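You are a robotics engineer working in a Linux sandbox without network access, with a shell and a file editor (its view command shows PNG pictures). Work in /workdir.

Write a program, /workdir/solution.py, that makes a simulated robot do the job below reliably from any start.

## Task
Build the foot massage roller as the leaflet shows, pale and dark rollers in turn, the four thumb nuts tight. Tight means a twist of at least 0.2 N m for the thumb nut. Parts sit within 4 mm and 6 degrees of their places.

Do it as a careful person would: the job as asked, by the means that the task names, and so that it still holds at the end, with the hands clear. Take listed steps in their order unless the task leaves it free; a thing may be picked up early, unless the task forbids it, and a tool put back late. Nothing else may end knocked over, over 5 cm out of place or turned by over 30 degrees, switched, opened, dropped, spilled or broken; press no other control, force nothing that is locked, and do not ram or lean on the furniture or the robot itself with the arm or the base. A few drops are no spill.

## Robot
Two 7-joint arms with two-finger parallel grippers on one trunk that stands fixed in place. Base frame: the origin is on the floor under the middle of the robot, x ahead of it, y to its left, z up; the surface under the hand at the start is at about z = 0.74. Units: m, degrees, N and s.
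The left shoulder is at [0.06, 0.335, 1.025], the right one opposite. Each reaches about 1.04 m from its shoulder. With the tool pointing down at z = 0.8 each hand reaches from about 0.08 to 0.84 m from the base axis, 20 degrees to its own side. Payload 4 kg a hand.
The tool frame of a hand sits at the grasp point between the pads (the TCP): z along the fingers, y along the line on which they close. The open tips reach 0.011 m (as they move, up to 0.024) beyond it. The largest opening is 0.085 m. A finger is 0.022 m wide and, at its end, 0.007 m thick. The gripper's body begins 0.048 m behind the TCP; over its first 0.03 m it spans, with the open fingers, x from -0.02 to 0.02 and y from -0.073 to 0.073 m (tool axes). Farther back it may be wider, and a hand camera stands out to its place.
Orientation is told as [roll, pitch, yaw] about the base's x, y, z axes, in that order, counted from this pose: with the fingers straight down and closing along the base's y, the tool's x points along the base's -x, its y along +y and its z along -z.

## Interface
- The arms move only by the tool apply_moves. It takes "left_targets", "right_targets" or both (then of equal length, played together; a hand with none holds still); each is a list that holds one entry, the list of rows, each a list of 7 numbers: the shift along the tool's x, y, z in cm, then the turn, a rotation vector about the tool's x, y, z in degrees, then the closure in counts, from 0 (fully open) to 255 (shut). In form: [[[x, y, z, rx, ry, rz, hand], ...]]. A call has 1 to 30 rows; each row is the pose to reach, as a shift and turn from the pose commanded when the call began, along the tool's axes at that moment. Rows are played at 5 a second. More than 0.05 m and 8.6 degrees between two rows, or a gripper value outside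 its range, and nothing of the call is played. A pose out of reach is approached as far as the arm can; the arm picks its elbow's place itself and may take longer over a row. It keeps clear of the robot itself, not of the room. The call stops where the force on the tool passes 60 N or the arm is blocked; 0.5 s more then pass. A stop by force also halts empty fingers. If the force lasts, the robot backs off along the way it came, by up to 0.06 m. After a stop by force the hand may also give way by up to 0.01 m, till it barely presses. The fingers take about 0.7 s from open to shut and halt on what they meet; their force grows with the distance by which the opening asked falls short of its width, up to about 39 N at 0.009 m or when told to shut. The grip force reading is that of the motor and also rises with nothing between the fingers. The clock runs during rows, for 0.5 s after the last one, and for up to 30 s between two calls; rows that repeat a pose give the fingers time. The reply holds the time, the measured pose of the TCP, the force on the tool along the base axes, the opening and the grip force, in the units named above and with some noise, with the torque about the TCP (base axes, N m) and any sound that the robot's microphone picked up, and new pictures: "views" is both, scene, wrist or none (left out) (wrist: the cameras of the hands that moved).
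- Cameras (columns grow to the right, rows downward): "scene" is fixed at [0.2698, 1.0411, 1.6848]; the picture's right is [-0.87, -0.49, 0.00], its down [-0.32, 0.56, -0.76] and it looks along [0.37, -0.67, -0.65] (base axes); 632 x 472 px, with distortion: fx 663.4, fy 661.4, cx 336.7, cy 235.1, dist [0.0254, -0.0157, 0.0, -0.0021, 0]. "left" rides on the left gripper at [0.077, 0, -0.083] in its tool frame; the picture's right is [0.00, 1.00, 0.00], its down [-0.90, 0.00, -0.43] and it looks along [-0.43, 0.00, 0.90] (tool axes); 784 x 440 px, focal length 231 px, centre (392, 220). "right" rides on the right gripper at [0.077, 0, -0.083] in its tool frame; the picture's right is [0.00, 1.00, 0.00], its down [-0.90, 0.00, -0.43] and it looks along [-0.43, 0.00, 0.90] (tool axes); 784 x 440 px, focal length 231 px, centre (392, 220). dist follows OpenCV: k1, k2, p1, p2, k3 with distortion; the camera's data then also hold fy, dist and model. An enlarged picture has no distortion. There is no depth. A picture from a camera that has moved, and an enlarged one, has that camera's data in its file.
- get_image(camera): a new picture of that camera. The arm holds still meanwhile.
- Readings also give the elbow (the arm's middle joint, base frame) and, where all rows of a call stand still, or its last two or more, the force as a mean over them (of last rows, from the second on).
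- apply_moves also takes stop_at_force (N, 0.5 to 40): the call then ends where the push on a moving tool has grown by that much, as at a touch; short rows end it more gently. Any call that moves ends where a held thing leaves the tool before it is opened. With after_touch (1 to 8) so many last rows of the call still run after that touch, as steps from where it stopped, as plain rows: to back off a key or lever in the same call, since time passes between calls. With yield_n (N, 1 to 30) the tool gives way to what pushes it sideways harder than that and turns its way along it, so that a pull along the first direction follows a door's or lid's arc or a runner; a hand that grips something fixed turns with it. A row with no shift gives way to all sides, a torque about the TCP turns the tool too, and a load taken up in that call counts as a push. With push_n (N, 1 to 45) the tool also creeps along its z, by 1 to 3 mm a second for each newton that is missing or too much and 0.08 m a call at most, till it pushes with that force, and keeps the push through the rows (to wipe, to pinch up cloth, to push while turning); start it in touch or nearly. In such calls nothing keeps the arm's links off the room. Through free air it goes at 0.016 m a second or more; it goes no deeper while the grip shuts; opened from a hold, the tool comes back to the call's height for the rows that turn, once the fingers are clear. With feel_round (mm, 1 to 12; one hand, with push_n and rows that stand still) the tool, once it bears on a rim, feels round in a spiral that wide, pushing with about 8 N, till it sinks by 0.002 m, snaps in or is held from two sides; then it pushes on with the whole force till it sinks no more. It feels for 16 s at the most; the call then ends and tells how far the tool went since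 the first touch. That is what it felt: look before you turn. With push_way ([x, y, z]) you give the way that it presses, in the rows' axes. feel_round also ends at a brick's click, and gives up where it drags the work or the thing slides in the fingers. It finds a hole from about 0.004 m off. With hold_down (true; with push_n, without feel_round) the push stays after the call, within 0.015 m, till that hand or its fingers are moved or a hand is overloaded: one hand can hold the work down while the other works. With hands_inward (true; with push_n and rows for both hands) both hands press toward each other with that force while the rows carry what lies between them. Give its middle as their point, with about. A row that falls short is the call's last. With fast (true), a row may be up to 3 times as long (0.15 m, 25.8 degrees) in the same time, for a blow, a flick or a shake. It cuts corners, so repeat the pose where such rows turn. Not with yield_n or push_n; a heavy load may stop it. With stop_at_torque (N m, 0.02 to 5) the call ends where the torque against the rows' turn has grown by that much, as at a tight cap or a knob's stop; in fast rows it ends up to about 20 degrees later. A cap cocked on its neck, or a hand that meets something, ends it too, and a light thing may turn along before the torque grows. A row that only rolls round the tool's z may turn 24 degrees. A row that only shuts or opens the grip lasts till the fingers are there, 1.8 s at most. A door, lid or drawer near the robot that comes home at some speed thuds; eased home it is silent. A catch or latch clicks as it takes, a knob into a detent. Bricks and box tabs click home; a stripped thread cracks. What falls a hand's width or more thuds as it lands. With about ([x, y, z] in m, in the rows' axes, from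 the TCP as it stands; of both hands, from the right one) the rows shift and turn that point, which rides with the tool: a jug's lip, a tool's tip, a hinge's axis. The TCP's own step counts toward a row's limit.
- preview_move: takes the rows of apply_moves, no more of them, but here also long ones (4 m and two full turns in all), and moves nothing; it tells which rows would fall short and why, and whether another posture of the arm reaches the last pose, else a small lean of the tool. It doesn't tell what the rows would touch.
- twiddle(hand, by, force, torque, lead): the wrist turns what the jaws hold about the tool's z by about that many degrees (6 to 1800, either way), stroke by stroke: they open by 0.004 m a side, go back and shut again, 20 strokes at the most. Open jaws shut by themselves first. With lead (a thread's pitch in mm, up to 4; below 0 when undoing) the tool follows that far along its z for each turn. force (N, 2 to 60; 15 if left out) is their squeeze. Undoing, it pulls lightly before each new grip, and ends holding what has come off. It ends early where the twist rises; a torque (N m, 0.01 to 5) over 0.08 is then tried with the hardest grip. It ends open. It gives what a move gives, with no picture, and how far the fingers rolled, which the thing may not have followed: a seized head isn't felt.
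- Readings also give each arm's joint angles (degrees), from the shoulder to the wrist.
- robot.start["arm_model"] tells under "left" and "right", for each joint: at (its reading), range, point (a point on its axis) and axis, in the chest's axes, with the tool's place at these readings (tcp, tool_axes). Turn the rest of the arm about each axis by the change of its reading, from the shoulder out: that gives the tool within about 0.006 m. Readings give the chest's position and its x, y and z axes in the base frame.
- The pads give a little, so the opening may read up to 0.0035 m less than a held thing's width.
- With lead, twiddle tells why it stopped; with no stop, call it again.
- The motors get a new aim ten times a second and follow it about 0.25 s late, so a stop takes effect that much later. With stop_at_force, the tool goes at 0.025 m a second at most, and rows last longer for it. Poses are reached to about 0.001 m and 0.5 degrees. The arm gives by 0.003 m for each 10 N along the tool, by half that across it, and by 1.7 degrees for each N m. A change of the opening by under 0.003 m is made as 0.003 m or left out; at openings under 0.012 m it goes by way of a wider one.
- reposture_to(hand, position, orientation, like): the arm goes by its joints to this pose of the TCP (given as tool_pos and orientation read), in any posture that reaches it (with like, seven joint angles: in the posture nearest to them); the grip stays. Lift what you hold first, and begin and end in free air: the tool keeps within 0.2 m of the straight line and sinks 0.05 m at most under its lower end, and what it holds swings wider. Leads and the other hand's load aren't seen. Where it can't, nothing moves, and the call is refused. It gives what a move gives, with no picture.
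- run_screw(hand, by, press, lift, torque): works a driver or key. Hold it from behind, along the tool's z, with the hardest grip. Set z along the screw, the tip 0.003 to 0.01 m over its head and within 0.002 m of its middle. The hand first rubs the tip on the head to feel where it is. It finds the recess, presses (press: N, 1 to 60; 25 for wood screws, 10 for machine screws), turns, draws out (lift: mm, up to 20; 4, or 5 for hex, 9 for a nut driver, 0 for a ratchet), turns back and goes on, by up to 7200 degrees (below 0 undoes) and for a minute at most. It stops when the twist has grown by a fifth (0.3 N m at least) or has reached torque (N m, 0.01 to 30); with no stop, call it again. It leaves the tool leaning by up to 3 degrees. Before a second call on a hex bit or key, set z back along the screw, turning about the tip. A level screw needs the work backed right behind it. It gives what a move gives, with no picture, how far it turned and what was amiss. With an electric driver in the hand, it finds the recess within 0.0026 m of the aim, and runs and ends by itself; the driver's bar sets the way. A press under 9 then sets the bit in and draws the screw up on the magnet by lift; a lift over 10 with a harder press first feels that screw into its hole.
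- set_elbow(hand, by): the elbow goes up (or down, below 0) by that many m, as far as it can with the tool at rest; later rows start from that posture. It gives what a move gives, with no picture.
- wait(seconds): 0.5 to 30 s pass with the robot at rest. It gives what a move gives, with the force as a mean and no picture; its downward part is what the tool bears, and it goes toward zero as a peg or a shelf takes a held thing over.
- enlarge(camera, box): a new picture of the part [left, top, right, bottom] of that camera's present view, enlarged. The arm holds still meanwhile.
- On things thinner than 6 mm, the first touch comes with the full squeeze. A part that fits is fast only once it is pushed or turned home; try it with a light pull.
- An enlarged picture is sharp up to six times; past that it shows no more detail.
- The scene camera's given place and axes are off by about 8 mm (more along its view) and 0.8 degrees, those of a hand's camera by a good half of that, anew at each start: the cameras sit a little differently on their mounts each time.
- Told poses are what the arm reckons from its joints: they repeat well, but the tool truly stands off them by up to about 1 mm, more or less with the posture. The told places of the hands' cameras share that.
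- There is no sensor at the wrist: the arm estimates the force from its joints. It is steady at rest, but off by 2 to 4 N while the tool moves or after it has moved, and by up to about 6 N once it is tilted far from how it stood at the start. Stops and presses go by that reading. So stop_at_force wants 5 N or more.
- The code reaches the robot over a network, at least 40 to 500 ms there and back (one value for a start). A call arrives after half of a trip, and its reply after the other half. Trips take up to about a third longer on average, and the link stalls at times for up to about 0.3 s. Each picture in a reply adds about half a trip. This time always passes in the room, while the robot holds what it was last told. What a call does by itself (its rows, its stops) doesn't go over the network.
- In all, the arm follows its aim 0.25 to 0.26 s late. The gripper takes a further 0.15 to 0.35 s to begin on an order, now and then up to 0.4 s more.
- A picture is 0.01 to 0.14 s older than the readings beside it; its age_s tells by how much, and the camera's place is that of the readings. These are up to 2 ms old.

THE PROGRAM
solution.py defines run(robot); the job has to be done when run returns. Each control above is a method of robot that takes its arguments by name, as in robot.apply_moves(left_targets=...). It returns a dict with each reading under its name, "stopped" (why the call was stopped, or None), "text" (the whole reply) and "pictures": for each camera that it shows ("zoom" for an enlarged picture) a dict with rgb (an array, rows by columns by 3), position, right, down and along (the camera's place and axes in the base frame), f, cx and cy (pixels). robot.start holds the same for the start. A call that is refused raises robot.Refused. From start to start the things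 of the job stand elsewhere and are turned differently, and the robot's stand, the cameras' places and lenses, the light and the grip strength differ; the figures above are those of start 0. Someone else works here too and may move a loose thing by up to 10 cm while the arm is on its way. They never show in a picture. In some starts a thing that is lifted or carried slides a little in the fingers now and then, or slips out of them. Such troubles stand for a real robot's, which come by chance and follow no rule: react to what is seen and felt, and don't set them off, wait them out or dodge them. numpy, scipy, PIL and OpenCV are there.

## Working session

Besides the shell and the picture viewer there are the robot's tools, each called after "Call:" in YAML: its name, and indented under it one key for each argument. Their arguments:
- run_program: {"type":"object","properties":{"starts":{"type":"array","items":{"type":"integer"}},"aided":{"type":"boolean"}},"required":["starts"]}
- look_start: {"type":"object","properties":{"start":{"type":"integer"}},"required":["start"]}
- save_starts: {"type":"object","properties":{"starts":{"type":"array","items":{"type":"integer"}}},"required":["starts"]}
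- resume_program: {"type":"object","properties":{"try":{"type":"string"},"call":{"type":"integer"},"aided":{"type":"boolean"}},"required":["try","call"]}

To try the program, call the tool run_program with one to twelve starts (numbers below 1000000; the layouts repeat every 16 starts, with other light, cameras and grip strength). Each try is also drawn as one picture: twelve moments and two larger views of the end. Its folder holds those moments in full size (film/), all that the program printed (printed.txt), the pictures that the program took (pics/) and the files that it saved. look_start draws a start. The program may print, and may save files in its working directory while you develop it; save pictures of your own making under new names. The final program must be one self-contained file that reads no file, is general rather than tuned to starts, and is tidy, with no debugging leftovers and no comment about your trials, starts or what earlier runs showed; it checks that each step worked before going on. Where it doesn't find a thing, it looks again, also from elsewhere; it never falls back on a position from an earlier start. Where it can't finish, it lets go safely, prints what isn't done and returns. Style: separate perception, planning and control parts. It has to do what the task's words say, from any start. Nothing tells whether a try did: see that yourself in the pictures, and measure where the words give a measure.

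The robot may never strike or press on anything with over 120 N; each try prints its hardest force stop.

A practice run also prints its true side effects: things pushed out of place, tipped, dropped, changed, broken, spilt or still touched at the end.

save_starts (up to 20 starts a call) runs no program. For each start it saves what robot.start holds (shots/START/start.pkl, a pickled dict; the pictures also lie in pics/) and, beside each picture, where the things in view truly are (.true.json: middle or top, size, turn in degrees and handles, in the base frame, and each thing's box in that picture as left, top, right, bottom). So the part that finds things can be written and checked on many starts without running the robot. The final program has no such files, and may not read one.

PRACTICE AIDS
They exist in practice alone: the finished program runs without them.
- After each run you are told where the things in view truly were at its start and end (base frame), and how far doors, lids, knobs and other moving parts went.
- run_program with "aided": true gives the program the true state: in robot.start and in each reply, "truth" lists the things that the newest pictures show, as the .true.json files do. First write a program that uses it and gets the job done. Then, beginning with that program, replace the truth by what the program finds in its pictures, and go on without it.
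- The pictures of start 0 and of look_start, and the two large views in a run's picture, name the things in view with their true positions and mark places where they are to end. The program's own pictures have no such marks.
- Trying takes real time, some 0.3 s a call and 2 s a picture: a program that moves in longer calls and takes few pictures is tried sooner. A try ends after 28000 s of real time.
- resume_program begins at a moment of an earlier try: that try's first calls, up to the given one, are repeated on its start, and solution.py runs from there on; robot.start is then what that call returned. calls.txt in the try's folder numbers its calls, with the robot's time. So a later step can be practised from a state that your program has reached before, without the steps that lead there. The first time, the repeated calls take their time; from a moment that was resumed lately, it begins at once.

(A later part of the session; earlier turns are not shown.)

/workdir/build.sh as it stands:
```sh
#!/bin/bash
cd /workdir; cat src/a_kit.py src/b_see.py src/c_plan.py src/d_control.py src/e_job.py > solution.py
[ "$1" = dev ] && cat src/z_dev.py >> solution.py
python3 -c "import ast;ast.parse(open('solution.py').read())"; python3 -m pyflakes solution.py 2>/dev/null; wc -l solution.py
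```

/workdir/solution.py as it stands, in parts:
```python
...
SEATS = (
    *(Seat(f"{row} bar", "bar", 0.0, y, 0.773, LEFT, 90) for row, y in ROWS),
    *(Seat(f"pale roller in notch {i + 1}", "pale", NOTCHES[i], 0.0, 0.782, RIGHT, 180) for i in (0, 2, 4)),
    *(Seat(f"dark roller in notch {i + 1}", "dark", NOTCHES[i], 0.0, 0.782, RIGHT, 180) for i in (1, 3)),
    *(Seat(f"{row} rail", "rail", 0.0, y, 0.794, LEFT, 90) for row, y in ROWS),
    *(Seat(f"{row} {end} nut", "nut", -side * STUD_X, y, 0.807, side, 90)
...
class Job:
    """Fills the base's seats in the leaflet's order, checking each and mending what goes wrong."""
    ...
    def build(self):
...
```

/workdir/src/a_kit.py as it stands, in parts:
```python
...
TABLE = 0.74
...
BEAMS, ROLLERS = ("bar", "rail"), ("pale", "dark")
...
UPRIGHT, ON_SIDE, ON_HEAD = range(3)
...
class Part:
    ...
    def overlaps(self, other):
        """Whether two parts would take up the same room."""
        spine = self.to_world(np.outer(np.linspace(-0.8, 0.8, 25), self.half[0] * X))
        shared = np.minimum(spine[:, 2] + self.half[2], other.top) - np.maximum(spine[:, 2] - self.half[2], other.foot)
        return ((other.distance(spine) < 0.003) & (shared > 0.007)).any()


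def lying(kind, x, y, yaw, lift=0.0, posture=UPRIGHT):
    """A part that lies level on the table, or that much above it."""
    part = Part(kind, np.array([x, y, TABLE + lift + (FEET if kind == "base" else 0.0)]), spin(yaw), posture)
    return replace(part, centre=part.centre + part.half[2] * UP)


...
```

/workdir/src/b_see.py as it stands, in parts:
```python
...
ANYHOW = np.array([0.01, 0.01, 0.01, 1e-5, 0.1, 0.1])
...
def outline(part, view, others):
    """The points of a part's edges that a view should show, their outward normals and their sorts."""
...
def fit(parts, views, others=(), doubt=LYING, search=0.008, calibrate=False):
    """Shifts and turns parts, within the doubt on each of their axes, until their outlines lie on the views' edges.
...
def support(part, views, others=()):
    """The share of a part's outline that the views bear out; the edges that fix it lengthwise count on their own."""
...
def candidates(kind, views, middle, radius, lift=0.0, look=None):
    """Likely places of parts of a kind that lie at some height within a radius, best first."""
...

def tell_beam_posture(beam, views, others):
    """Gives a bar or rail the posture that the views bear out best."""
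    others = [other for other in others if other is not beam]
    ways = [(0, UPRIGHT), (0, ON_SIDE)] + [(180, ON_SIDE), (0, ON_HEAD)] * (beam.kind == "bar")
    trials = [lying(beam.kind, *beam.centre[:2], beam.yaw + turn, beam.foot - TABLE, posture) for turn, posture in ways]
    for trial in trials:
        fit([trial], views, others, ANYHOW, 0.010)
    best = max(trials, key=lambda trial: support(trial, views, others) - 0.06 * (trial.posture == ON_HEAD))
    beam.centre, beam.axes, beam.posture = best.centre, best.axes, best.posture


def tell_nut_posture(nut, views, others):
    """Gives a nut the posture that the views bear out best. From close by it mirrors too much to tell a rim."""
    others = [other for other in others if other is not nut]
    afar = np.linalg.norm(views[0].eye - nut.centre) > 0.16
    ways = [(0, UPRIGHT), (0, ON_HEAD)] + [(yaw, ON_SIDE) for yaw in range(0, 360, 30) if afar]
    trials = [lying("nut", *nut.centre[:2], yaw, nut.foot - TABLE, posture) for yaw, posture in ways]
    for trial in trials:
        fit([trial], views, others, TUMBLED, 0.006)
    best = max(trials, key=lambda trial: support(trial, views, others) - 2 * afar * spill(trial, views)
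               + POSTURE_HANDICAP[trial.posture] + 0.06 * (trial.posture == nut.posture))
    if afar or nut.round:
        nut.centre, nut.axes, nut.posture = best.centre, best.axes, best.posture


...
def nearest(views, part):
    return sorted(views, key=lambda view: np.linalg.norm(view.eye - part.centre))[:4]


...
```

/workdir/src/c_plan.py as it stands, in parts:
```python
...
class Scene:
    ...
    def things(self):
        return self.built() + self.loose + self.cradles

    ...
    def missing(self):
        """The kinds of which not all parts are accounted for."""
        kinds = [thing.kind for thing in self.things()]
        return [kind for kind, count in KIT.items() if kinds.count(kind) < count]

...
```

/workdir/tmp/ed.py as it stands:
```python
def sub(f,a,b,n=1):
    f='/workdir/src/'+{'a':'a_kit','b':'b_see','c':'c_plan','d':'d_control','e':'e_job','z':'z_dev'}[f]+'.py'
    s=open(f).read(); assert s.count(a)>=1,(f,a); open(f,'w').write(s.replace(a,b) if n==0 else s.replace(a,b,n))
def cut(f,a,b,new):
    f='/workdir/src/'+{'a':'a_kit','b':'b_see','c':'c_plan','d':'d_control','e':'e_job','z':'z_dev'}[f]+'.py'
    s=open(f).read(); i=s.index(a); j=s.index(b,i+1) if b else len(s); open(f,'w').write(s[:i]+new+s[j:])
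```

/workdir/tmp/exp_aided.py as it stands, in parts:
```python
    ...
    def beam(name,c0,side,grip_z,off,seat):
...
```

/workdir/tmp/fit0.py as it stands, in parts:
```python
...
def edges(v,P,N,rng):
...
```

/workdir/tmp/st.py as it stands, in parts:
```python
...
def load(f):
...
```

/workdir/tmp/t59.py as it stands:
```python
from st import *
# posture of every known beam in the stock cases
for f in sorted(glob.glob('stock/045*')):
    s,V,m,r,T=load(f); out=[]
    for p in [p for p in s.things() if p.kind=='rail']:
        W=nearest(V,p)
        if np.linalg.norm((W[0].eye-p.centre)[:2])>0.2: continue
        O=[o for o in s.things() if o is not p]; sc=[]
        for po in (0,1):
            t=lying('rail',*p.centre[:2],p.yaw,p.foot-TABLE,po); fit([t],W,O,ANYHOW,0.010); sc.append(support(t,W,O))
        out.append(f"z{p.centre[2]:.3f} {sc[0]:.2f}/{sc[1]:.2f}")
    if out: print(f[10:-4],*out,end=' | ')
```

```bash
cd /workdir/tmp; python3 t59.py; echo; cat t51.py; cat st.py; ls stock | wc -l; ls stock | cut -c1-3 | sort | uniq -c; cat force_drop.py
```

```text
start202_147 z0.746 0.99/0.75 | start202_468 z0.746 0.99/0.66 | start202_478 z0.746 0.95/0.67 | start202_488 z0.746 0.99/0.73 | start204_317 z0.746 0.97/0.63 z0.746 1.00/0.70 | start204_466 z0.794 0.62/0.98 | start204_475 z0.794 0.68/0.05 | start204_512 z0.794 0.78/0.50 | start207_155 z0.746 1.00/0.84 | start207_434 z0.746 0.95/0.62 | start207_444 z0.746 0.82/0.49 | start207_454 z0.746 0.99/0.63 | start207_487 z0.746 0.91/0.62 | start208_141 z0.746 0.98/0.68 | start208_520 z0.794 0.68/1.00 | start209_157 z0.746 0.99/0.75 | start209_425 z0.794 0.73/1.00 | start209_434 z0.794 0.74/1.00 | start209_444 z0.794 0.78/1.00 | start209_454 z0.794 0.81/0.60 | start209_95 z0.746 0.94/0.55 z0.746 0.96/0.59 | 
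from st import *
import time
for f in sorted(glob.glob('stock/'+sys.argv[1]+'*')):
    s,V,m,r,T=load(f); n=len(s.loose); t0=time.time(); miss=s.missing(); s.take_stock(V,m,r); out=[]
    for p in s.loose[n:]:
        c=[t for k,t in T if k==p.kind]; t=min(c,key=lambda t:np.linalg.norm(t['centre']-p.centre)) if c else None
        out.append(f"{p.kind}{p.centre*1000} yaw {p.yaw:.0f} tilt {p.tilt:.0f} sup {support(p,nearest(V,p),s.things()):.2f} err{(p.centre-t['centre'])*1000 if t else '???'}")
    print(f[6:-4],miss,f'{time.time()-t0:.0f}s',*out,'| LEFT' if s.missing() else '',[(k,t['centre']) for k,t in T if k in s.missing()] or '')
import sys,pickle,cv2,glob,numpy as np
exec(''.join(open(f'/workdir/src/{f}.py').read() for f in ('a_kit','b_see','c_plan')))
np.set_printoptions(precision=1,suppress=True,linewidth=170)
NAME={'roller base':'base','notched bar':'bar','top rail':'rail','ribbed roller':'pale','studded roller':'dark','thumb nut':'nut'}
def load(f):
    d=pickle.load(open(f,'rb')); s=Scene(); s.base=Part(**d['base']); s.filled=[x for x in SEATS if x.name in d['filled']]
    s.loose=[Part(**p) for p in d['loose']]; s.cradles=[Part(**p) for p in d['cradles']]; s.room=d['room']; V=[]
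    for cam,pic,eye,gr in d['views']:
        c=Camera(); vars(c).update(cam); V.append(View(c,dict(pic,rgb=cv2.imdecode(pic['rgb'],1)),eye,gr))
    T={}
    for t in d['truth']:
        k=NAME.get(t['name'])
        if k in s.missing() and not any(p.kind==k and np.linalg.norm(p.centre-t['centre'])<0.008 for p in s.things()): T[k,tuple(np.round(np.array(t['centre'])/0.01))]=t
    return s,V,d['middle'],d['radius'],[(k[0],t) for k,t in T.items()]
def show(parts,views,others=(),out='/workdir/tmp/a.png',k=3,half=(90,60)):
    ims=[]
    for v in views:
        im=cv2.resize(np.clip(v.rgb,0,255).astype(np.uint8),None,fx=k,fy=k,interpolation=cv2.INTER_CUBIC)
        for p in parts:
            P,_,_=outline(p,v,others)
            for u in (v.project(P)+0.5)*k-0.5: cv2.circle(im,tuple(np.rint(u).astype(int).tolist()),1,(255,0,0),-1)
        u=np.clip(v.project(parts[0].centre),half,np.array([784,440])-half).astype(int)*k
        ims.append(im[u[1]-half[1]*k:u[1]+half[1]*k,u[0]-half[0]*k:u[0]+half[0]*k,::-1])
    cv2.imwrite(out,np.hstack(ims))
83
      8 042
     26 043
     49 045

_carry=Job.carry; _dropped=set(); _rng=[]
def carry(self,arm,target,yaw,foot):
    seat=self.still_to_do()[0]
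    if sys._getframe(1).f_code.co_name.startswith('set_') and foot>0.8 and seat.name not in _dropped and seat.kind in DROP:
        _dropped.add(seat.name)
        if not _rng: _rng.append(np.random.default_rng(int(abs(self.arms[LEFT].camera.error[0])*1e6)))
        end=arm.pose_to_put(target,yaw,foot-target.foot); height=max(end.point[2],self.scene.carrying_height(arm.pose,end,arm.held))
        arm.move(arm.pose.at_height(max(height,arm.pose.point[2])),shift=0.02)
        way=arm.way_to(end.at_height(height)); back=_rng[0].uniform(*DROP[seat.kind]); k=int(np.clip(len(way)-back/0.04,1,len(way)))
        arm.play(way[:k]); held=arm.held; arm.held=None; arm.opening=arm.gap+0.012
        arm.play(way[k:]+way[-1:]*2); arm.set_fingers(SHUT); dlog('DROPPED',seat.name,k,len(way)); arm.held=held; arm.play([arm.pose])
        return
    _carry(self,arm,target,yaw,foot)
Job.carry=carry
```

```bash
cd /workdir/tmp; python3 - <<'E'
from ed import *
cut('b','def tell_beam_posture(','def tell_nut_posture(','''def tell_beam_posture(beam, views, others):
    """Gives a bar or rail the posture that the views bear out best. A rail is alike on both faces and both edges."""
    others = [other for other in others if other is not beam]
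    ways = [(0, UPRIGHT), (0, ON_SIDE), (180, ON_SIDE), (0, ON_HEAD)]
    if beam.kind == "rail":
        ways = ways[:2 if beam.foot < TABLE + 0.025 else 1]
    trials = [lying(beam.kind, *beam.centre[:2], beam.yaw + turn, beam.foot - TABLE, posture) for turn, posture in ways]
    for trial in trials:
        fit([trial], views, others, ANYHOW, 0.010)
    best = max(trials, key=lambda trial: support(trial, views, others) - 0.06 * (trial.posture == ON_HEAD))
    beam.centre, beam.axes, beam.posture = best.centre, best.axes, best.posture


''')
E
grep -n "def tell_beam_posture" -A16 ../src/b_see.py
cat > t60.py <<'E'
from st import *
# rails that are missing: scores per candidate
for f in sorted(glob.glob('stock/04*')):
    s,V,m,r,T=load(f)
    if 'rail' not in s.missing(): continue
    out=[]
    for k,t in T:
        if k!='rail': continue
        O=s.things(); c=np.array(t['centre'])
        for lift in (0.0,0.018,0.038,0.058):
          for p in candidates('rail',V,m,r,lift):
            if np.linalg.norm((p.centre-c)[:2])>0.05: continue
            W=nearest(V,p); sc=[]
            for po in (0,1):
                tt=lying('rail',*p.centre[:2],p.yaw,p.foot-TABLE,po); fit([tt],W,O,ANYHOW,0.010); sc.append(f"{support(tt,W,O):.2f}(z{tt.centre[2]:.3f},n{sum(len(outline(tt,v,O)[0]) for v in W)})")
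            out.append(f"\n    true z{c[2]:.3f} lift {lift} {sc}")
    print(f[6:-4],*out)
E
python3 t60.py
```

```text
405:def tell_beam_posture(beam, views, others):
406-    """Gives a bar or rail the posture that the views bear out best. A rail is alike on both faces and both edges."""
407-    others = [other for other in others if other is not beam]
408-    ways = [(0, UPRIGHT), (0, ON_SIDE), (180, ON_SIDE), (0, ON_HEAD)]
409-    if beam.kind == "rail":
410-        ways = ways[:2 if beam.foot < TABLE + 0.025 else 1]
411-    trials = [lying(beam.kind, *beam.centre[:2], beam.yaw + turn, beam.foot - TABLE, posture) for turn, posture in ways]
412-    for trial in trials:
413-        fit([trial], views, others, ANYHOW, 0.010)
414-    best = max(trials, key=lambda trial: support(trial, views, others) - 0.06 * (trial.posture == ON_HEAD))
415-    beam.centre, beam.axes, beam.posture = best.centre, best.axes, best.posture
416-
417-
418-def tell_nut_posture(nut, views, others):
419-    """Gives a nut the posture that the views bear out best. From close by it mirrors too much to tell a rim."""
420-    others = [other for other in others if other is not nut]
421-    afar = np.linalg.norm(views[0].eye - nut.centre) > 0.16
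042_start203_395 
    true z0.746 lift 0.0 ['0.84(z0.746,n706)', '0.25(z0.752,n584)'] 
    true z0.746 lift 0.018 ['0.83(z0.746,n706)', '0.21(z0.748,n594)']
043_start204_341 
    true z0.807 lift 0.018 ['0.41(z0.781,n363)', '0.58(z0.779,n174)'] 
    true z0.807 lift 0.038 ['0.35(z0.794,n667)', '0.34(z0.802,n585)'] 
    true z0.807 lift 0.058 ['0.34(z0.803,n728)', '0.47(z0.809,n614)']
045_start202_459 
    true z0.799 lift 0.018 ['0.31(z0.764,n585)', '0.99(z0.798,n576)'] 
    true z0.799 lift 0.038 ['0.33(z0.799,n682)', '0.98(z0.798,n576)'] 
    true z0.799 lift 0.058 ['0.45(z0.803,n689)', '0.98(z0.798,n576)']
045_start202_468 
    true z0.799 lift 0.038 ['0.33(z0.791,n703)', '0.99(z0.798,n601)'] 
    true z0.799 lift 0.058 ['0.22(z0.802,n711)', '0.99(z0.798,n601)']
045_start202_478 
    true z0.799 lift 0.038 ['0.31(z0.785,n681)', '0.95(z0.798,n614)'] 
    true z0.799 lift 0.058 ['0.43(z0.803,n760)', '0.95(z0.798,n614)']
045_start202_488 
    true z0.799 lift 0.038 ['0.34(z0.789,n500)', '0.94(z0.796,n444)'] 
    true z0.799 lift 0.058 ['0.42(z0.792,n524)', '0.94(z0.796,n444)']
045_start204_423 
    true z0.816 lift 0.018 ['0.49(z0.758,n221)', '0.41(z0.763,n157)'] 
    true z0.816 lift 0.038 ['0.51(z0.811,n729)', '0.38(z0.800,n632)'] 
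    true z0.816 lift 0.058 ['0.90(z0.816,n728)', '0.46(z0.811,n632)']
045_start204_466 
    true z0.788 lift 0.0 ['0.20(z0.769,n507)', '0.20(z0.775,n518)'] 
    true z0.788 lift 0.018 ['0.31(z0.782,n736)', '0.36(z0.779,n578)'] 
    true z0.788 lift 0.038 ['0.31(z0.782,n736)', '0.34(z0.783,n580)']
045_start204_475 
    true z0.788 lift 0.038 ['0.52(z0.786,n617)', '0.37(z0.791,n467)'] 
    true z0.788 lift 0.058 ['0.79(z0.788,n626)', '0.37(z0.793,n487)']
045_start204_512 
    true z0.746 lift 0.0 ['0.90(z0.747,n704)', '0.23(z0.748,n585)'] 
    true z0.746 lift 0.018 ['0.90(z0.747,n704)', '0.22(z0.753,n582)']
045_start207_425 
    true z0.808 lift 0.038 ['0.27(z0.786,n349)', '0.89(z0.807,n599)'] 
    true z0.808 lift 0.058 ['0.35(z0.801,n730)', '0.89(z0.807,n599)']
045_start207_434 
    true z0.808 lift 0.0 ['0.09(z0.747,n45)', '0.87(z0.799,n623)'] 
    true z0.808 lift 0.018 ['0.47(z0.774,n186)', '0.88(z0.801,n624)'] 
    true z0.808 lift 0.038 ['0.36(z0.780,n366)', '0.97(z0.807,n624)'] 
    true z0.808 lift 0.058 ['0.27(z0.794,n744)', '0.97(z0.806,n624)']
045_start207_444 
    true z0.808 lift 0.018 ['0.48(z0.771,n133)', '0.74(z0.799,n431)'] 
    true z0.808 lift 0.038 ['0.51(z0.778,n174)', '0.93(z0.806,n605)'] 
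    true z0.808 lift 0.058 ['0.48(z0.805,n714)', '0.93(z0.806,n605)']
045_start207_454 
    true z0.808 lift 0.0 ['0.08(z0.745,n119)', '0.67(z0.782,n185)'] 
    true z0.808 lift 0.018 ['0.55(z0.763,n91)', '0.62(z0.783,n221)'] 
    true z0.808 lift 0.038 ['0.42(z0.777,n161)', '0.91(z0.806,n456)'] 
    true z0.808 lift 0.058 ['0.41(z0.796,n529)', '0.91(z0.806,n456)']
045_start207_487 
    true z0.806 lift 0.0 ['0.50(z0.745,n8)', '0.42(z0.761,n81)'] 
    true z0.806 lift 0.018 ['0.35(z0.779,n224)', '0.57(z0.771,n114)'] 
    true z0.806 lift 0.038 ['0.47(z0.788,n439)', '0.43(z0.802,n557)'] 
    true z0.806 lift 0.058 ['0.62(z0.809,n736)', '0.28(z0.805,n590)']
045_start208_466 
    true z0.746 lift 0.0 ['0.99(z0.746,n743)', '0.49(z0.751,n619)'] 
    true z0.746 lift 0.018 ['0.99(z0.746,n743)', '0.52(z0.756,n618)']
045_start208_520 
    true z0.810 lift 0.0 ['0.00(z0.746,n0)', '0.34(z0.779,n274)'] 
    true z0.810 lift 0.018 ['0.77(z0.807,n741)', '0.39(z0.788,n389)'] 
    true z0.810 lift 0.038 ['0.83(z0.804,n743)', '0.50(z0.802,n547)'] 
    true z0.810 lift 0.058 ['0.98(z0.809,n743)', '0.56(z0.804,n550)']
045_start209_386 
    true z0.782 lift 0.0 ['0.52(z0.772,n673)', '0.32(z0.762,n481)'] 
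    true z0.782 lift 0.018 ['0.78(z0.780,n724)', '0.37(z0.782,n565)'] 
    true z0.782 lift 0.038 ['0.81(z0.781,n735)', '0.36(z0.786,n574)'] 
    true z0.782 lift 0.058 ['0.80(z0.781,n736)', '0.38(z0.796,n612)']
045_start209_425 
    true z0.751 lift 0.0 ['0.76(z0.755,n414)', '0.94(z0.750,n391)'] 
    true z0.751 lift 0.018 ['0.76(z0.755,n414)', '0.94(z0.750,n391)']
045_start209_434
045_start209_444 
    true z0.751 lift 0.0 ['0.72(z0.752,n381)', '0.96(z0.750,n303)'] 
    true z0.751 lift 0.018 ['0.74(z0.755,n380)', '0.96(z0.750,n303)'] 
    true z0.751 lift 0.038 ['0.35(z0.781,n430)', '0.96(z0.750,n303)'] 
    true z0.751 lift 0.058 ['0.35(z0.780,n435)', '0.69(z0.759,n309)']
045_start209_454
```

```bash
cd /workdir/tmp; sed -e 's/sc.append(support(t,W,O))/sc.append(f"{support(t,W,O):.2f}(d{np.round((t.centre-p.centre)*1000)},n{sum(len(outline(t,v,O)[0]) for v in W)})")/' -e 's/out.append(f"z{p.centre\[2\]:.3f} {sc\[0\]:.2f}\/{sc\[1\]:.2f}")/out.append(f"z{p.centre[2]:.3f} {sc}")/' -e "s/,end=' | '//" t59.py > t61.py; python3 t61.py | grep 794
```

```text
start204_466 z0.794 ['0.62(d[ 4. -0. -9.],n109)', '0.98(d[ 7. -1. -7.],n132)']
start204_475 z0.794 ['0.68(d[ 1. -0. -1.],n247)', '0.05(d[-0. 12.  1.],n333)']
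start204_512 z0.794 ['0.78(d[ 1.  0. -1.],n329)', '0.50(d[  6. -14.  -5.],n292)']
start208_520 z0.794 ['0.68(d[ 3. -1. -7.],n116)', '1.00(d[ 7. -1. -6.],n232)']
start209_425 z0.794 ['0.73(d[ 3. -1. -4.],n152)', '1.00(d[ 6. -1. -6.],n316)']
start209_434 z0.794 ['0.74(d[ 2. -2. -1.],n351)', '1.00(d[ 7. -1. -6.],n312)']
start209_444 z0.794 ['0.78(d[ 1. -1. -1.],n414)', '1.00(d[ 6. -0. -5.],n298)']
start209_454 z0.794 ['0.81(d[-0. -2. -1.],n329)', '0.60(d[-3.  1.  3.],n223)']
```

```bash
cd /workdir/tmp; python3 - <<'E'
from ed import *
cut('b','def tell_beam_posture(','def tell_nut_posture(','''def tell_beam_posture(beam, views, others):
    """Gives a bar or rail the posture that the views bear out best."""
    others = [other for other in others if other is not beam]
    ways = [(0, UPRIGHT), (0, ON_SIDE)] + [(180, ON_SIDE), (0, ON_HEAD)] * (beam.kind == "bar")
    trials = [lying(beam.kind, *beam.centre[:2], beam.yaw + turn, beam.foot - TABLE, posture) for turn, posture in ways]
    for trial in trials:
        fit([trial], views, others, ANYHOW, 0.010)
    best = max(trials, key=lambda trial: support(trial, views, others) - 0.06 * (trial.posture == ON_HEAD))
    beam.centre, beam.axes, beam.posture = best.centre, best.axes, best.posture


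''')
E
sed -i 's/O=\[o for o in s.things() if o is not p\]/O=[o for o in s.things() if np.linalg.norm(o.centre-p.centre)>1e-6]/' t61.py; python3 t61.py | grep 794
```

```text
start204_466 z0.794 ['0.82(d[ 2. -0. -1.],n588)', '0.87(d[ 6. -1. -6.],n336)']
start204_475 z0.794 ['0.83(d[ 1. -0. -1.],n760)', '0.62(d[ 6. -0. -9.],n324)']
start204_512 z0.794 ['0.83(d[ 1. -0. -1.],n671)', '0.39(d[ 5. -3. -3.],n335)']
start208_520 z0.794 ['0.84(d[ 2. -1. -1.],n590)', '0.85(d[ 6. -1. -6.],n336)']
start209_425 z0.794 ['0.83(d[ 1. -1. -1.],n588)', '0.82(d[ 6. -1. -6.],n340)']
start209_434 z0.794 ['0.88(d[ 2. -2. -1.],n760)', '0.45(d[-0. -0. 70.],n563)']
start209_444 z0.794 ['0.84(d[ 1. -1. -1.],n550)', '0.40(d[-5. -0. 16.],n601)']
start209_454 z0.794 ['0.77(d[-0. -2. -1.],n592)', '0.41(d[ 8. -9. 36.],n530)']
```

```bash
cd /workdir/tmp; python3 - <<'E'
from ed import *
cut('b','def tell_beam_posture(','def tell_nut_posture(','''def tell_beam_posture(beam, views, others):
    """Gives a bar or rail the posture that the views bear out best. The last one tried is the least likely."""
    others = [other for other in others if other is not beam]
    ways = [(0, UPRIGHT), (0, ON_SIDE)] + [(180, ON_SIDE), (0, ON_HEAD)] * (beam.kind == "bar")
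    trials = [lying(beam.kind, *beam.centre[:2], beam.yaw + turn, beam.foot - TABLE, posture) for turn, posture in ways]
    for trial in trials:
        fit([trial], views, others, ANYHOW, 0.010)
    best = max(trials, key=lambda trial: support(trial, views, others) - 0.06 * (trial is trials[-1])
               - 0.2 * any(trial.overlaps(other) for other in others))
    beam.centre, beam.axes, beam.posture = best.centre, best.axes, best.posture


''')
E
cat > t62.py <<'E'
from st import *
for f in sorted(glob.glob('stock/04*')):
    s,V,m,r,T=load(f); out=[]
    for p in [p for p in s.things() if p.kind in BEAMS]:
        W=nearest(V,p)
        if np.linalg.norm((W[0].eye-p.centre)[:2])>0.2: continue
        O=[o for o in s.things() if np.linalg.norm(o.centre-p.centre)>1e-6]
        if p.kind=='bar' and any(x.kind!='bar' for x in s.filled): continue
        t=replace(p); tell_beam_posture(t,W,O); out.append(f"{p.kind} z{p.centre[2]:.3f} {p.posture}->{t.posture}")
    if out: print(f[6:-4],*out,end=' | ')
E
python3 t62.py; echo; python3 t51.py 045 | grep rail
```

```text
042_start203_234 rail z0.746 0->0 rail z0.746 0->0 | 042_start203_244 rail z0.746 0->0 | 042_start203_254 rail z0.746 0->0 rail z0.746 0->0 | 042_start203_284 rail z0.746 0->0 rail z0.746 0->0 | 042_start203_294 rail z0.746 0->0 | 042_start203_395 rail z0.746 0->0 | 043_start202_142 bar z0.773 0->0 bar z0.773 0->0 rail z0.746 0->0 | 043_start204_162 bar z0.773 0->0 bar z0.773 0->0 | 043_start207_156 bar z0.773 0->0 bar z0.773 0->0 rail z0.746 0->0 | 043_start208_161 bar z0.773 0->0 bar z0.773 0->0 rail z0.746 0->0 | 043_start208_85 bar z0.755 0->0 rail z0.746 0->0 rail z0.746 0->0 | 043_start209_112 bar z0.755 0->0 rail z0.746 0->0 rail z0.746 0->0 | 043_start209_182 bar z0.773 0->0 bar z0.773 0->0 rail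 z0.746 0->0 | 043_start211_149 bar z0.773 0->0 bar z0.773 0->0 rail z0.746 0->0 rail z0.746 0->0 | 043_start211_205 bar z0.773 0->0 bar z0.773 0->0 rail z0.746 0->0 rail z0.746 0->0 | 045_start202_147 bar z0.773 0->0 bar z0.773 0->0 rail z0.746 0->0 | 045_start202_468 rail z0.746 0->0 | 045_start202_478 rail z0.746 0->0 | 045_start202_488 rail z0.746 0->0 | 045_start204_156 bar z0.773 0->0 bar z0.773 0->0 | 045_start204_317 rail z0.746 0->0 rail z0.746 0->0 | 045_start204_466 rail z0.794 0->0 | 045_start204_475 rail z0.794 0->0 | 045_start204_512 rail z0.794 0->0 | 045_start204_56 bar z0.755 0->0 bar z0.755 0->0 | 045_start207_155 bar z0.773 0->0 bar z0.773 0->0 rail z0.746 0->0 | 045_start207_434 rail z0.746 0->0 | 045_start207_444 rail z0.746 0->0 | 045_start207_454 rail z0.746 0->0 | 045_start207_487 rail z0.746 0->0 | 045_start208_141 bar z0.773 0->0 bar z0.773 0->0 rail z0.746 0->0 | 045_start208_520 rail z0.794 0->0 | 045_start209_157 bar z0.773 0->0 bar z0.773 0->0 rail z0.746 0->0 | 045_start209_425 rail z0.794 0->0 | 045_start209_434 rail z0.794 0->0 | 045_start209_444 rail z0.794 0->0 | 045_start209_454 rail z0.794 0->0 | 045_start209_95 bar z0.755 0->0 rail z0.746 0->0 rail z0.746 0->0 | 
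045_start202_459 ['rail'] 4s rail[699.8 178.2 798.2] yaw -58 tilt 0 sup 0.98 err[ 0.8  1.2 -0.8]  
045_start202_468 ['rail'] 11s rail[699.7 177.9 797.9] yaw -58 tilt 0 sup 0.99 err[ 0.7  0.9 -1.1]  
045_start202_478 ['rail'] 11s rail[699.8 177.9 798.2] yaw -58 tilt 0 sup 0.95 err[ 0.8  0.9 -0.8]  
045_start202_488 ['rail'] 10s rail[699.3 177.7 796.4] yaw -58 tilt 0 sup 0.94 err[ 0.3  0.7 -2.6]  
045_start204_423 ['rail'] 4s rail[718.7  37.7 815.6] yaw -89 tilt 0 sup 0.90 err[-0.3  0.7 -0.4]  
045_start204_466 ['rail'] 2s rail[629.3 179.5 786.3] yaw -59 tilt 17 sup 0.79 err[-1.7  3.5 -1.7]  
045_start204_475 ['rail'] 11s rail[630.6 176.5 788.5] yaw -59 tilt 16 sup 0.78 err[-0.4  0.5  0.5]  
045_start204_512 ['rail'] 1s rail[655.9 229.9 746. ] yaw -0 tilt 0 sup 0.90 err[-1.1  0.9  0. ]  
045_start207_425 ['rail'] 4s rail[692.6  45.7 807.1] yaw -89 tilt 0 sup 0.89 err[-0.4  1.7 -0.9]  
045_start207_434 ['rail'] 6s rail[692.3  44.9 806.2] yaw -89 tilt 0 sup 0.97 err[-0.7  0.9 -1.8]  
045_start207_444 ['rail'] 12s rail[693.1  45.1 806.4] yaw -89 tilt 0 sup 0.93 err[ 0.1  1.1 -1.6]  
045_start207_454 ['rail'] 12s rail[692.1  44.8 806.5] yaw -89 tilt 0 sup 0.91 err[-0.9  0.8 -1.5]  
045_start207_487 ['rail'] 4s rail[694.8  50.  809.2] yaw -90 tilt 1 sup 0.63 err[-1.2  1.   3.2]  
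045_start208_466 ['rail'] 1s rail[742.  232.3 746. ] yaw -58 tilt 0 sup 0.98 err[ 1.   1.3 -0. ]  
045_start208_520 ['rail'] 4s rail[590.4  94.2 809.1] yaw -83 tilt 3 sup 0.98 err[ 0.4  1.2 -0.9]  
045_start209_386 ['rail'] 4s rail[749.4  91.3 781.4] yaw -60 tilt 13 sup 0.80 err[ 0.4  0.3 -0.6]  
045_start209_425 ['rail'] 1s rail[568.9  86.4 751. ] yaw -90 tilt 0 sup 0.85 err[-0.1 -0.6 -0. ]  
045_start209_434 ['rail'] 11s | LEFT [('rail', [0.569, 0.087, 0.751])]
045_start209_444 ['rail'] 3s rail[568.7  86.3 751. ] yaw -90 tilt 0 sup 0.93 err[-0.3 -0.7 -0. ]  
045_start209_454 ['rail'] 10s | LEFT [('rail', [0.569, 0.087, 0.751])]
```

```bash
cd /workdir; cat > tmp/mk_drop_rail.sh <<'G'
#!/bin/bash
cd /workdir; ./build.sh dev; cat tmp/force_drop.py >> solution.py
cat >> solution.py <<'F'
DROP={'rail':(0,0.3)}
Job.still_to_do=lambda self:[s for s in SEATS[:9] if s not in self.scene.filled]
F
G
chmod +x tmp/mk_drop_rail.sh; tmp/mk_drop_rail.sh; cat src/z_dev.py
```

```text
1830 solution.py


# ---- development logging (not part of the final program)
import pickle, time, traceback, sys
np.set_printoptions(precision=1, suppress=True, linewidth=170)
NAME={'roller base':'base','notched bar':'bar','top rail':'rail','ribbed roller':'pale','studded roller':'dark','thumb nut':'nut'}
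LOG=[]; REC=[]; NOW={'clock':0,'truth':[], 'n':0}
def dlog(*a):
    LOG.append(f"#{NOW['n']} t{NOW['clock']:.0f} "+' '.join(str(x) for x in a))
def pack(r):
    r=dict(r); r['pictures']={k:{**p,'rgb':cv2.imencode('.png',p['rgb'])[1]} for k,p in (r.get('pictures') or {}).items()}; return r
class Spy:
    def __init__(s,robot): s.r=robot; s.start=robot.start; s.Refused=robot.Refused; s.live=type(robot).__name__!='Fake'; REC.append(('start',{},pack(robot.start)))
    def __getattr__(s,name):
        def call(**k):
            try: r=getattr(s.r,name)(**k)
            except s.Refused as e: REC.append((name,k,str(e))); dlog('REFUSED',name,e); raise
            NOW['n']+=1; NOW['clock']=r.get('clock',NOW['clock'])
            if r.get('pictures') and 'truth' in r: NOW['truth']=r['truth']
            if s.live: REC.append((name,k,pack(r)))
            o={a:b for a,b in k.items() if 'targets' not in a and a not in('views','push_way')}
            if (o and name!='reposture_to') or r.get('stopped'):
                h='left' if ('left_targets' in k or k.get('hand')=='left') else 'right'
                extra=[l for l in r['text'].split('\n') if any(w in l for w in('rolled','strokes','sound','felt','since the first'))]
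                dlog('   ',name[:7],o,'z',r[h+'_tool_pos'][2],'F',r[h+'_wrist_force'],'gap',r[h+'_finger_gap'],(r.get('stopped') or '')[:60],*extra)
            return r
        return call
def true_of(p):
    T=[t for t in NOW['truth'] if NAME.get(t['name'])==p.kind]
    if not T: return ''
    t=min(T,key=lambda t:np.linalg.norm(t['centre']-p.centre)); d=(p.centre-t['centre'])*1000
    if p.kind=='base': d[2]=0
    return f"err{d} dyaw {0 if p.kind=='nut' else wrap(p.yaw-t['yaw']+(90 if p.kind in ROLLERS else 0),180):.1f} truetilt {t['tilt']}"
_track=track
def track(part,views,others,doubt=LYING,search=0.006):
    was=replace(part); ok=_track(part,views,others,doubt,search); who=sys._getframe(1).f_code.co_name
    if who in('confirm','follow_base'): who=sys._getframe(2).f_code.co_name
    oth=[o for o in others if o is not part]; q=part
    if not ok: q=replace(part); fit([q],views,oth,doubt,search)
    if ok or who!='discover': dlog(' ',who,part.kind,'ok' if ok else 'FAIL',(q.centre*1000),f'tilt {q.tilt:.1f} sup {support(q,views,oth):.2f} moved',was.to_local(q.centre)*1000,f'px {picture_shift(was,q,views[0]):.1f}',true_of(q))
    return ok
def _wrap(cls,name,after=None):
    f=getattr(cls,name)
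    def g(self,*a,**k):
        if not after: dlog(name,*[getattr(x,'name',None) or (f'{x.kind}{x.centre*1000} {x.yaw:.0f}' if isinstance(x,Part) else x if isinstance(x,(Grasp,Setback)) else '') for x in a])
        r=f(self,*a,**k)
        if after: dlog('  ',name,after(self,r,*a))
        return r
    setattr(cls,name,g)
for n in ('fill','pick','put_down','tip_bar','topple_rail','recover','draw_base','survey'): _wrap(Job,n)
_wrap(Arm,'settle',lambda s,r,p,*a:f'{(s.pose.point-p.point)*1000} {s.pose.yaw-p.yaw:.2f}')
_wrap(Job,'set_nut',lambda s,r,arm,t,y:f'held {arm.held.centre*1000} foot {arm.load.foot:.4f}')
_wring=Arm.wring
def wring(s):
    n=len(REC); r=_wring(s); dlog('   wring',r,' '.join(f"{x[2][s.name+'_finger_gap']*1000:.1f}" for x in REC[n:]),'T',f"{np.mean([x[2][s.name+'_torque'][2] for x in REC[n+1:-1]] or [0]):.2f}",'grip',max([x[2][s.name+'_gripper_force'] for x in REC[n:]],default=0)); return r
Arm.wring=wring
_tell=tell_nut_posture
def tell_nut_posture(nut,views,others):
    was=nut.posture; _tell(nut,views,others)
    if was or nut.posture: dlog('   posture',was,'->',nut.posture,nut.centre*1000,f'{nut.yaw:.0f}',true_of(nut))
_tellb=tell_beam_posture
def tell_beam_posture(bar,views,others):
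    was=bar.posture; _tellb(bar,views,others)
    if was or bar.posture: dlog('   bar posture',was,'->',bar.posture,bar.centre*1000,f'{bar.yaw:.0f}',true_of(bar))
_run=run
def run(robot):
    t=time.process_time()
    try: _run(Spy(robot))
    except BaseException: traceback.print_exc(file=sys.stdout)
    print(f"clock {NOW['clock']:.0f} calls {NOW['n']} cpu {time.process_time()-t:.0f}")
    if type(robot).__name__!='Fake':
        open('log.txt','w').write('\n'.join(LOG)+'\n'); pickle.dump(REC,open('rec.pkl','wb'))
```

Call:
run_program:
  starts: [202,204,207,208,209,211]
  aided: true

```text
start 202: the program ran to its end; ended at 1221 s after 538 calls; force stops 0; side effects: none; picture: runs/046_start202/film.png
truly, at the start (base frame, m): roller base middle [0.738, 0.033, 0.775], turned -82.0 degrees; notched bar middle [0.74, 0.247, 0.755], turned -11.0 degrees; top rail middle [0.722, 0.389, 0.746], turned 0.0 degrees; notched bar middle [0.719, 0.324, 0.755], turned 4.0 degrees; top rail middle [0.75, 0.459, 0.746], turned -13.0 degrees; ribbed roller middle [0.781, -0.17, 0.762], turned -93.0 degrees; studded roller middle [0.773, -0.32, 0.762], turned -93.0 degrees; ribbed roller middle [0.778, -0.22, 0.762], turned -93.0 degrees; studded roller middle [0.77, -0.37, 0.762], turned -93.0 degrees; ribbed roller middle [0.775, -0.27, 0.762], turned -93.0 degrees; thumb nut middle [0.575, 0.161, 0.747], turned 169.0 degrees; thumb nut middle [0.597, 0.063, 0.747], turned -175.0 degrees; thumb nut middle [0.6, 0.01, 0.747], turned -179.0 degrees; thumb nut middle [0.549, 0.044, 0.747], turned -175.0 degrees; roller rest middle [0.775, -0.27, 0.746], turned -93.0 degrees
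truly, at the end (base frame, m): roller base middle [0.661, 0.029, 0.775], turned -90.0 degrees; notched bar middle [0.721, 0.028, 0.773], turned -90.0 degrees; top rail middle [0.721, 0.03, 0.794], turned -90.0 degrees; notched bar middle [0.601, 0.029, 0.773], turned -90.0 degrees; top rail middle [0.559, 0.053, 0.76], turned -87.0 degrees; ribbed roller middle [0.662, 0.129, 0.782], turned -90.0 degrees; studded roller middle [0.662, 0.079, 0.782], turned -90.0 degrees; ribbed roller middle [0.661, 0.029, 0.782], turned -90.0 degrees; studded roller middle [0.661, -0.021, 0.782], turned -90.0 degrees; ribbed roller middle [0.661, -0.071, 0.782], turned -90.0 degrees; thumb nut middle [0.55, 0.098, 0.747], turned -144.0 degrees; thumb nut middle [0.551, -0.01, 0.747], turned 151.0 degrees; thumb nut middle [0.549, 0.044, 0.747], turned -175.0 degrees; roller rest middle [0.775, -0.27, 0.746], turned -93.0 degrees
far rail: the rail part slipped out
far rail: the far rail does not sit in its place
near rail: the rail part slipped out
near rail: the fingers did not shut on the nut part
near rail: the nut part cannot be taken where it lies
near rail: the nut part cannot be taken where it lies
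near rail: the fingers did not shut on the nut part
near rail: the nut part cannot be taken where it lies
near rail: the nut part cannot be taken where it lies
Not done: near rail.
clock 1221 calls 538 cpu 87

start 204: the program ran to its end; ended at 776 s after 333 calls; force stops 0; side effects: none; picture: runs/046_start204/film.png
truly, at the start (base frame, m): roller base middle [0.758, 0.054, 0.775], turned -85.0 degrees; notched bar middle [0.778, 0.274, 0.755], turned -1.0 degrees; top rail middle [0.836, 0.384, 0.746], turned -3.0 degrees; notched bar middle [0.686, 0.324, 0.755], turned -1.0 degrees; top rail middle [0.715, 0.483, 0.746], turned -14.0 degrees; ribbed roller middle [0.717, -0.216, 0.762], turned -115.0 degrees; studded roller middle [0.653, -0.352, 0.762], turned -115.0 degrees; ribbed roller middle [0.696, -0.262, 0.762], turned -115.0 degrees; studded roller middle [0.632, -0.397, 0.762], turned -115.0 degrees; ribbed roller middle [0.674, -0.307, 0.762], turned -115.0 degrees; thumb nut middle [0.592, 0.13, 0.747], turned -162.0 degrees; thumb nut middle [0.569, 0.043, 0.747], turned -175.0 degrees; thumb nut middle [0.632, 0.018, 0.747], turned 174.0 degrees; thumb nut middle [0.572, -0.032, 0.747], turned 155.0 degrees; roller rest middle [0.674, -0.307, 0.746], turned -115.0 degrees
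truly, at the end (base frame, m): roller base middle [0.66, 0.029, 0.775], turned -90.0 degrees; notched bar middle [0.72, 0.029, 0.773], turned -90.0 degrees; top rail middle [0.72, 0.03, 0.794], turned -90.0 degrees; notched bar middle [0.601, 0.03, 0.773], turned -90.0 degrees; top rail middle [0.6, 0.028, 0.794], turned -90.0 degrees; ribbed roller middle [0.66, 0.129, 0.782], turned -91.0 degrees; studded roller middle [0.66, 0.08, 0.782], turned -91.0 degrees; ribbed roller middle [0.66, 0.029, 0.782], turned -91.0 degrees; studded roller middle [0.661, -0.021, 0.782], turned -91.0 degrees; ribbed roller middle [0.66, -0.071, 0.782], turned -91.0 degrees; thumb nut middle [0.551, 0.129, 0.747], turned -132.0 degrees; thumb nut middle [0.551, 0.039, 0.747], turned -145.0 degrees; thumb nut middle [0.55, -0.089, 0.747], turned 143.0 degrees; thumb nut middle [0.55, -0.03, 0.747], turned 125.0 degrees; roller rest middle [0.674, -0.307, 0.746], turned -115.0 degrees
far rail: the rail part slipped out
near rail: the rail part slipped out
The foot massage roller is built.
clock 775 calls 333 cpu 42

start 207: the program ran to its end; ended at 2370 s after 1348 calls; force stops 0; side effects: none; picture: runs/046_start207/film.png
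truly, at the start (base frame, m): roller base middle [0.798, 0.05, 0.775], turned -84.0 degrees; notched bar middle [0.753, 0.267, 0.755], turned 4.0 degrees; top rail middle [0.736, 0.384, 0.746], turned -2.0 degrees; notched bar middle [0.73, 0.336, 0.755], turned 0.0 degrees; top rail middle [0.683, 0.456, 0.746], turned -12.0 degrees; ribbed roller middle [0.603, -0.171, 0.762], turned -60.0 degrees; studded roller middle [0.679, -0.3, 0.762], turned -60.0 degrees; ribbed roller middle [0.628, -0.214, 0.762], turned -60.0 degrees; studded roller middle [0.704, -0.343, 0.762], turned -60.0 degrees; ribbed roller middle [0.654, -0.257, 0.762], turned -60.0 degrees; thumb nut middle [0.611, 0.198, 0.747], turned 147.0 degrees; thumb nut middle [0.671, 0.08, 0.747], turned 174.0 degrees; thumb nut middle [0.603, 0.004, 0.747], turned -164.0 degrees; thumb nut middle [0.646, -0.066, 0.747], turned 158.0 degrees; roller rest middle [0.654, -0.257, 0.746], turned -60.0 degrees
truly, at the end (base frame, m): roller base middle [0.655, 0.049, 0.775], turned -88.0 degrees; notched bar middle [0.716, 0.052, 0.773], turned -88.0 degrees; top rail middle [0.762, 0.634, 0.751], turned -2.0 degrees; notched bar middle [0.595, 0.048, 0.773], turned -88.0 degrees; top rail middle [0.716, 0.051, 0.794], turned -88.0 degrees; studded roller middle [0.655, 0.1, 0.782], turned -88.0 degrees; ribbed roller middle [0.655, 0.05, 0.782], turned -88.0 degrees; studded roller middle [0.658, 0.0, 0.782], turned -88.0 degrees; ribbed roller middle [0.66, -0.05, 0.782], turned -89.0 degrees; thumb nut middle [0.571, 0.229, 0.747], turned 147.0 degrees; thumb nut middle [0.54, 0.079, 0.747], turned -157.0 degrees; thumb nut middle [0.54, 0.0, 0.747], turned 165.0 degrees; thumb nut middle [0.69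, -0.139, 0.747], turned 158.0 degrees; roller rest middle [0.654, -0.257, 0.746], turned -60.0 degrees
far rail: the rail part slipped out
far rail: the rail part slipped out
near rail: no rail part is at hand
near rail: no rail part is at hand
near rail: no rail part is at hand
near rail: no rail part is at hand
near rail: no rail part is at hand
near rail: no rail part is at hand
near rail: no rail part is at hand
Not done: near rail.
clock 2370 calls 1348 cpu 157

start 208: the program ran to its end; ended at 1764 s after 921 calls; force stops 0; side effects: none; picture: runs/046_start208/film.png
truly, at the start (base frame, m): roller base middle [0.767, 0.057, 0.775], turned -82.0 degrees; notched bar middle [0.675, 0.272, 0.755], turned -2.0 degrees; top rail middle [0.735, 0.387, 0.746], turned 1.0 degrees; notched bar middle [0.678, 0.333, 0.755], turned -1.0 degrees; top rail middle [0.72, 0.475, 0.746], turned -10.0 degrees; ribbed roller middle [0.714, -0.171, 0.762], turned -68.0 degrees; studded roller middle [0.771, -0.31, 0.762], turned -68.0 degrees; ribbed roller middle [0.733, -0.217, 0.762], turned -68.0 degrees; studded roller middle [0.789, -0.356, 0.762], turned -68.0 degrees; ribbed roller middle [0.752, -0.264, 0.762], turned -68.0 degrees; thumb nut middle [0.594, 0.151, 0.747], turned -168.0 degrees; thumb nut middle [0.632, 0.067, 0.747], turned 177.0 degrees; thumb nut middle [0.604, 0.01, 0.747], turned -162.0 degrees; thumb nut middle [0.545, 0.075, 0.747], turned -159.0 degrees
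truly, at the end (base frame, m): roller base middle [0.651, 0.059, 0.775], turned -90.0 degrees; notched bar middle [0.711, 0.06, 0.773], turned -90.0 degrees; top rail middle [0.627, 0.219, 0.785], turned -56.0 degrees; notched bar middle [0.591, 0.059, 0.773], turned -90.0 degrees; top rail middle [0.711, 0.059, 0.794], turned -90.0 degrees; ribbed roller middle [0.65, 0.16, 0.782], turned -89.0 degrees; studded roller middle [0.651, 0.11, 0.782], turned -89.0 degrees; ribbed roller middle [0.65, 0.059, 0.782], turned -89.0 degrees; studded roller middle [0.652, 0.009, 0.782], turned -89.0 degrees; ribbed roller middle [0.651, -0.04, 0.782], turned -90.0 degrees; thumb nut middle [0.54, 0.15, 0.747], turned -136.0 degrees; thumb nut middle [0.54, -0.051, 0.747], turned -153.0 degrees; thumb nut middle [0.542, 0.01, 0.747], turned 166.0 degrees; thumb nut middle [0.545, 0.075, 0.747], turned -159.0 degrees; roller rest middle [0.752, -0.264, 0.746], turned -68.0 degrees
far rail: the rail part slipped out
far rail: the far rail does not sit in its place
near rail: no rail part is at hand
near rail: no rail part is at hand
near rail: no rail part is at hand
near rail: the rail part slipped out
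near rail: no rail part is at hand
near rail: no rail part is at hand
near rail: no rail part is at hand
Not done: near rail.
clock 1764 calls 921 cpu 200

start 209: the program ran to its end; ended at 1329 s after 524 calls; force stops 0; side effects: none; picture: runs/046_start209/film.png
truly, at the start (base frame, m): roller base middle [0.77, 0.065, 0.775], turned -100.0 degrees; notched bar middle [0.73, 0.262, 0.755], turned 1.0 degrees; top rail middle [0.767, 0.387, 0.746], turned 0.0 degrees; notched bar middle [0.773, 0.32, 0.755], turned 3.0 degrees; top rail middle [0.693, 0.471, 0.746], turned 2.0 degrees; ribbed roller middle [0.633, -0.151, 0.762], turned -65.0 degrees; studded roller middle [0.695, -0.287, 0.762], turned -65.0 degrees; ribbed roller middle [0.653, -0.196, 0.762], turned -65.0 degrees; studded roller middle [0.716, -0.332, 0.762], turned -65.0 degrees; ribbed roller middle [0.674, -0.242, 0.762], turned -65.0 degrees; thumb nut middle [0.605, 0.198, 0.747], turned 163.0 degrees; thumb nut middle [0.611, 0.126, 0.747], turned -179.0 degrees; thumb nut middle [0.591, 0.064, 0.747], turned 148.0 degrees; thumb nut middle [0.586, -0.04, 0.747], turned 176.0 degrees; roller rest middle [0.674, -0.242, 0.746], turned -65.0 degrees
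truly, at the end (base frame, m): roller base middle [0.65, 0.062, 0.775], turned -93.0 degrees; notched bar middle [0.711, 0.059, 0.773], turned -93.0 degrees; top rail middle [0.71, 0.058, 0.794], turned -93.0 degrees; notched bar middle [0.59, 0.065, 0.773], turned -93.0 degrees; top rail middle [0.631, 0.234, 0.782], turned -57.0 degrees; ribbed roller middle [0.656, 0.162, 0.782], turned -93.0 degrees; studded roller middle [0.652, 0.112, 0.782], turned -94.0 degrees; ribbed roller middle [0.65, 0.062, 0.782], turned -93.0 degrees; studded roller middle [0.648, 0.012, 0.782], turned -93.0 degrees; ribbed roller middle [0.646, -0.037, 0.782], turned -93.0 degrees; thumb nut middle [0.54, 0.2, 0.747], turned 179.0 degrees; thumb nut middle [0.54, 0.06, 0.747], turned -142.0 degrees; thumb nut middle [0.541, 0.119, 0.747], turned 161.0 degrees; thumb nut middle [0.54, -0.04, 0.747], turned 145.0 degrees; roller rest middle [0.674, -0.242, 0.746], turned -65.0 degrees
far bar: the nut part is not where it was
far rail: the rail part slipped out
near rail: the rail part slipped out
near rail: no rail part is at hand
near rail: no rail part is at hand
near rail: no rail part is at hand
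near rail: no rail part is at hand
near rail: no rail part is at hand
near rail: no rail part is at hand
Not done: near rail.
clock 1329 calls 524 cpu 266

start 211: the program ran to its end; ended at 1142 s after 419 calls; force stops 0; side effects: none; picture: runs/046_start211/film.png
truly, at the start (base frame, m): roller base middle [0.759, 0.071, 0.775], turned -97.0 degrees; notched bar middle [0.704, 0.268, 0.755], turned 4.0 degrees; top rail middle [0.738, 0.372, 0.746], turned 2.0 degrees; notched bar middle [0.73, 0.315, 0.755], turned 0.0 degrees; top rail middle [0.678, 0.437, 0.746], turned 8.0 degrees; ribbed roller middle [0.694, -0.156, 0.762], turned -88.0 degrees; studded roller middle [0.699, -0.305, 0.762], turned -88.0 degrees; ribbed roller middle [0.696, -0.205, 0.762], turned -88.0 degrees; studded roller middle [0.7, -0.355, 0.762], turned -88.0 degrees; ribbed roller middle [0.697, -0.255, 0.762], turned -88.0 degrees; thumb nut middle [0.565, 0.129, 0.747], turned 149.0 degrees; thumb nut middle [0.617, 0.139, 0.747], turned -159.0 degrees; thumb nut middle [0.604, 0.03, 0.747], turned 157.0 degrees; thumb nut middle [0.61, -0.029, 0.747], turned -168.0 degrees; roller rest middle [0.697, -0.255, 0.746], turned -88.0 degrees
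truly, at the end (base frame, m): roller base middle [0.651, 0.06, 0.775], turned -90.0 degrees; notched bar middle [0.712, 0.061, 0.773], turned -90.0 degrees; top rail middle [0.712, 0.06, 0.794], turned -90.0 degrees; notched bar middle [0.591, 0.06, 0.773], turned -90.0 degrees; top rail middle [0.591, 0.06, 0.794], turned -90.0 degrees; ribbed roller middle [0.652, 0.16, 0.782], turned -89.0 degrees; studded roller middle [0.653, 0.111, 0.782], turned -90.0 degrees; ribbed roller middle [0.653, 0.059, 0.782], turned -89.0 degrees; studded roller middle [0.653, 0.01, 0.782], turned -89.0 degrees; ribbed roller middle [0.653, -0.04, 0.782], turned -89.0 degrees; thumb nut middle [0.541, 0.13, 0.747], turned 179.0 degrees; thumb nut middle [0.54, 0.189, 0.747], turned -130.0 degrees; thumb nut middle [0.54, 0.029, 0.747], turned 127.0 degrees; thumb nut middle [0.541, -0.03, 0.747], turned 163.0 degrees; roller rest middle [0.697, -0.255, 0.746], turned -88.0 degrees
far rail: the rail part slipped out
near rail: the rail part slipped out
near rail: the near rail does not sit in its place
near rail: the near rail does not sit in its place
near rail: the near rail does not sit in its place
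The foot massage roller is built.
clock 1142 calls 419 cpu 61
```

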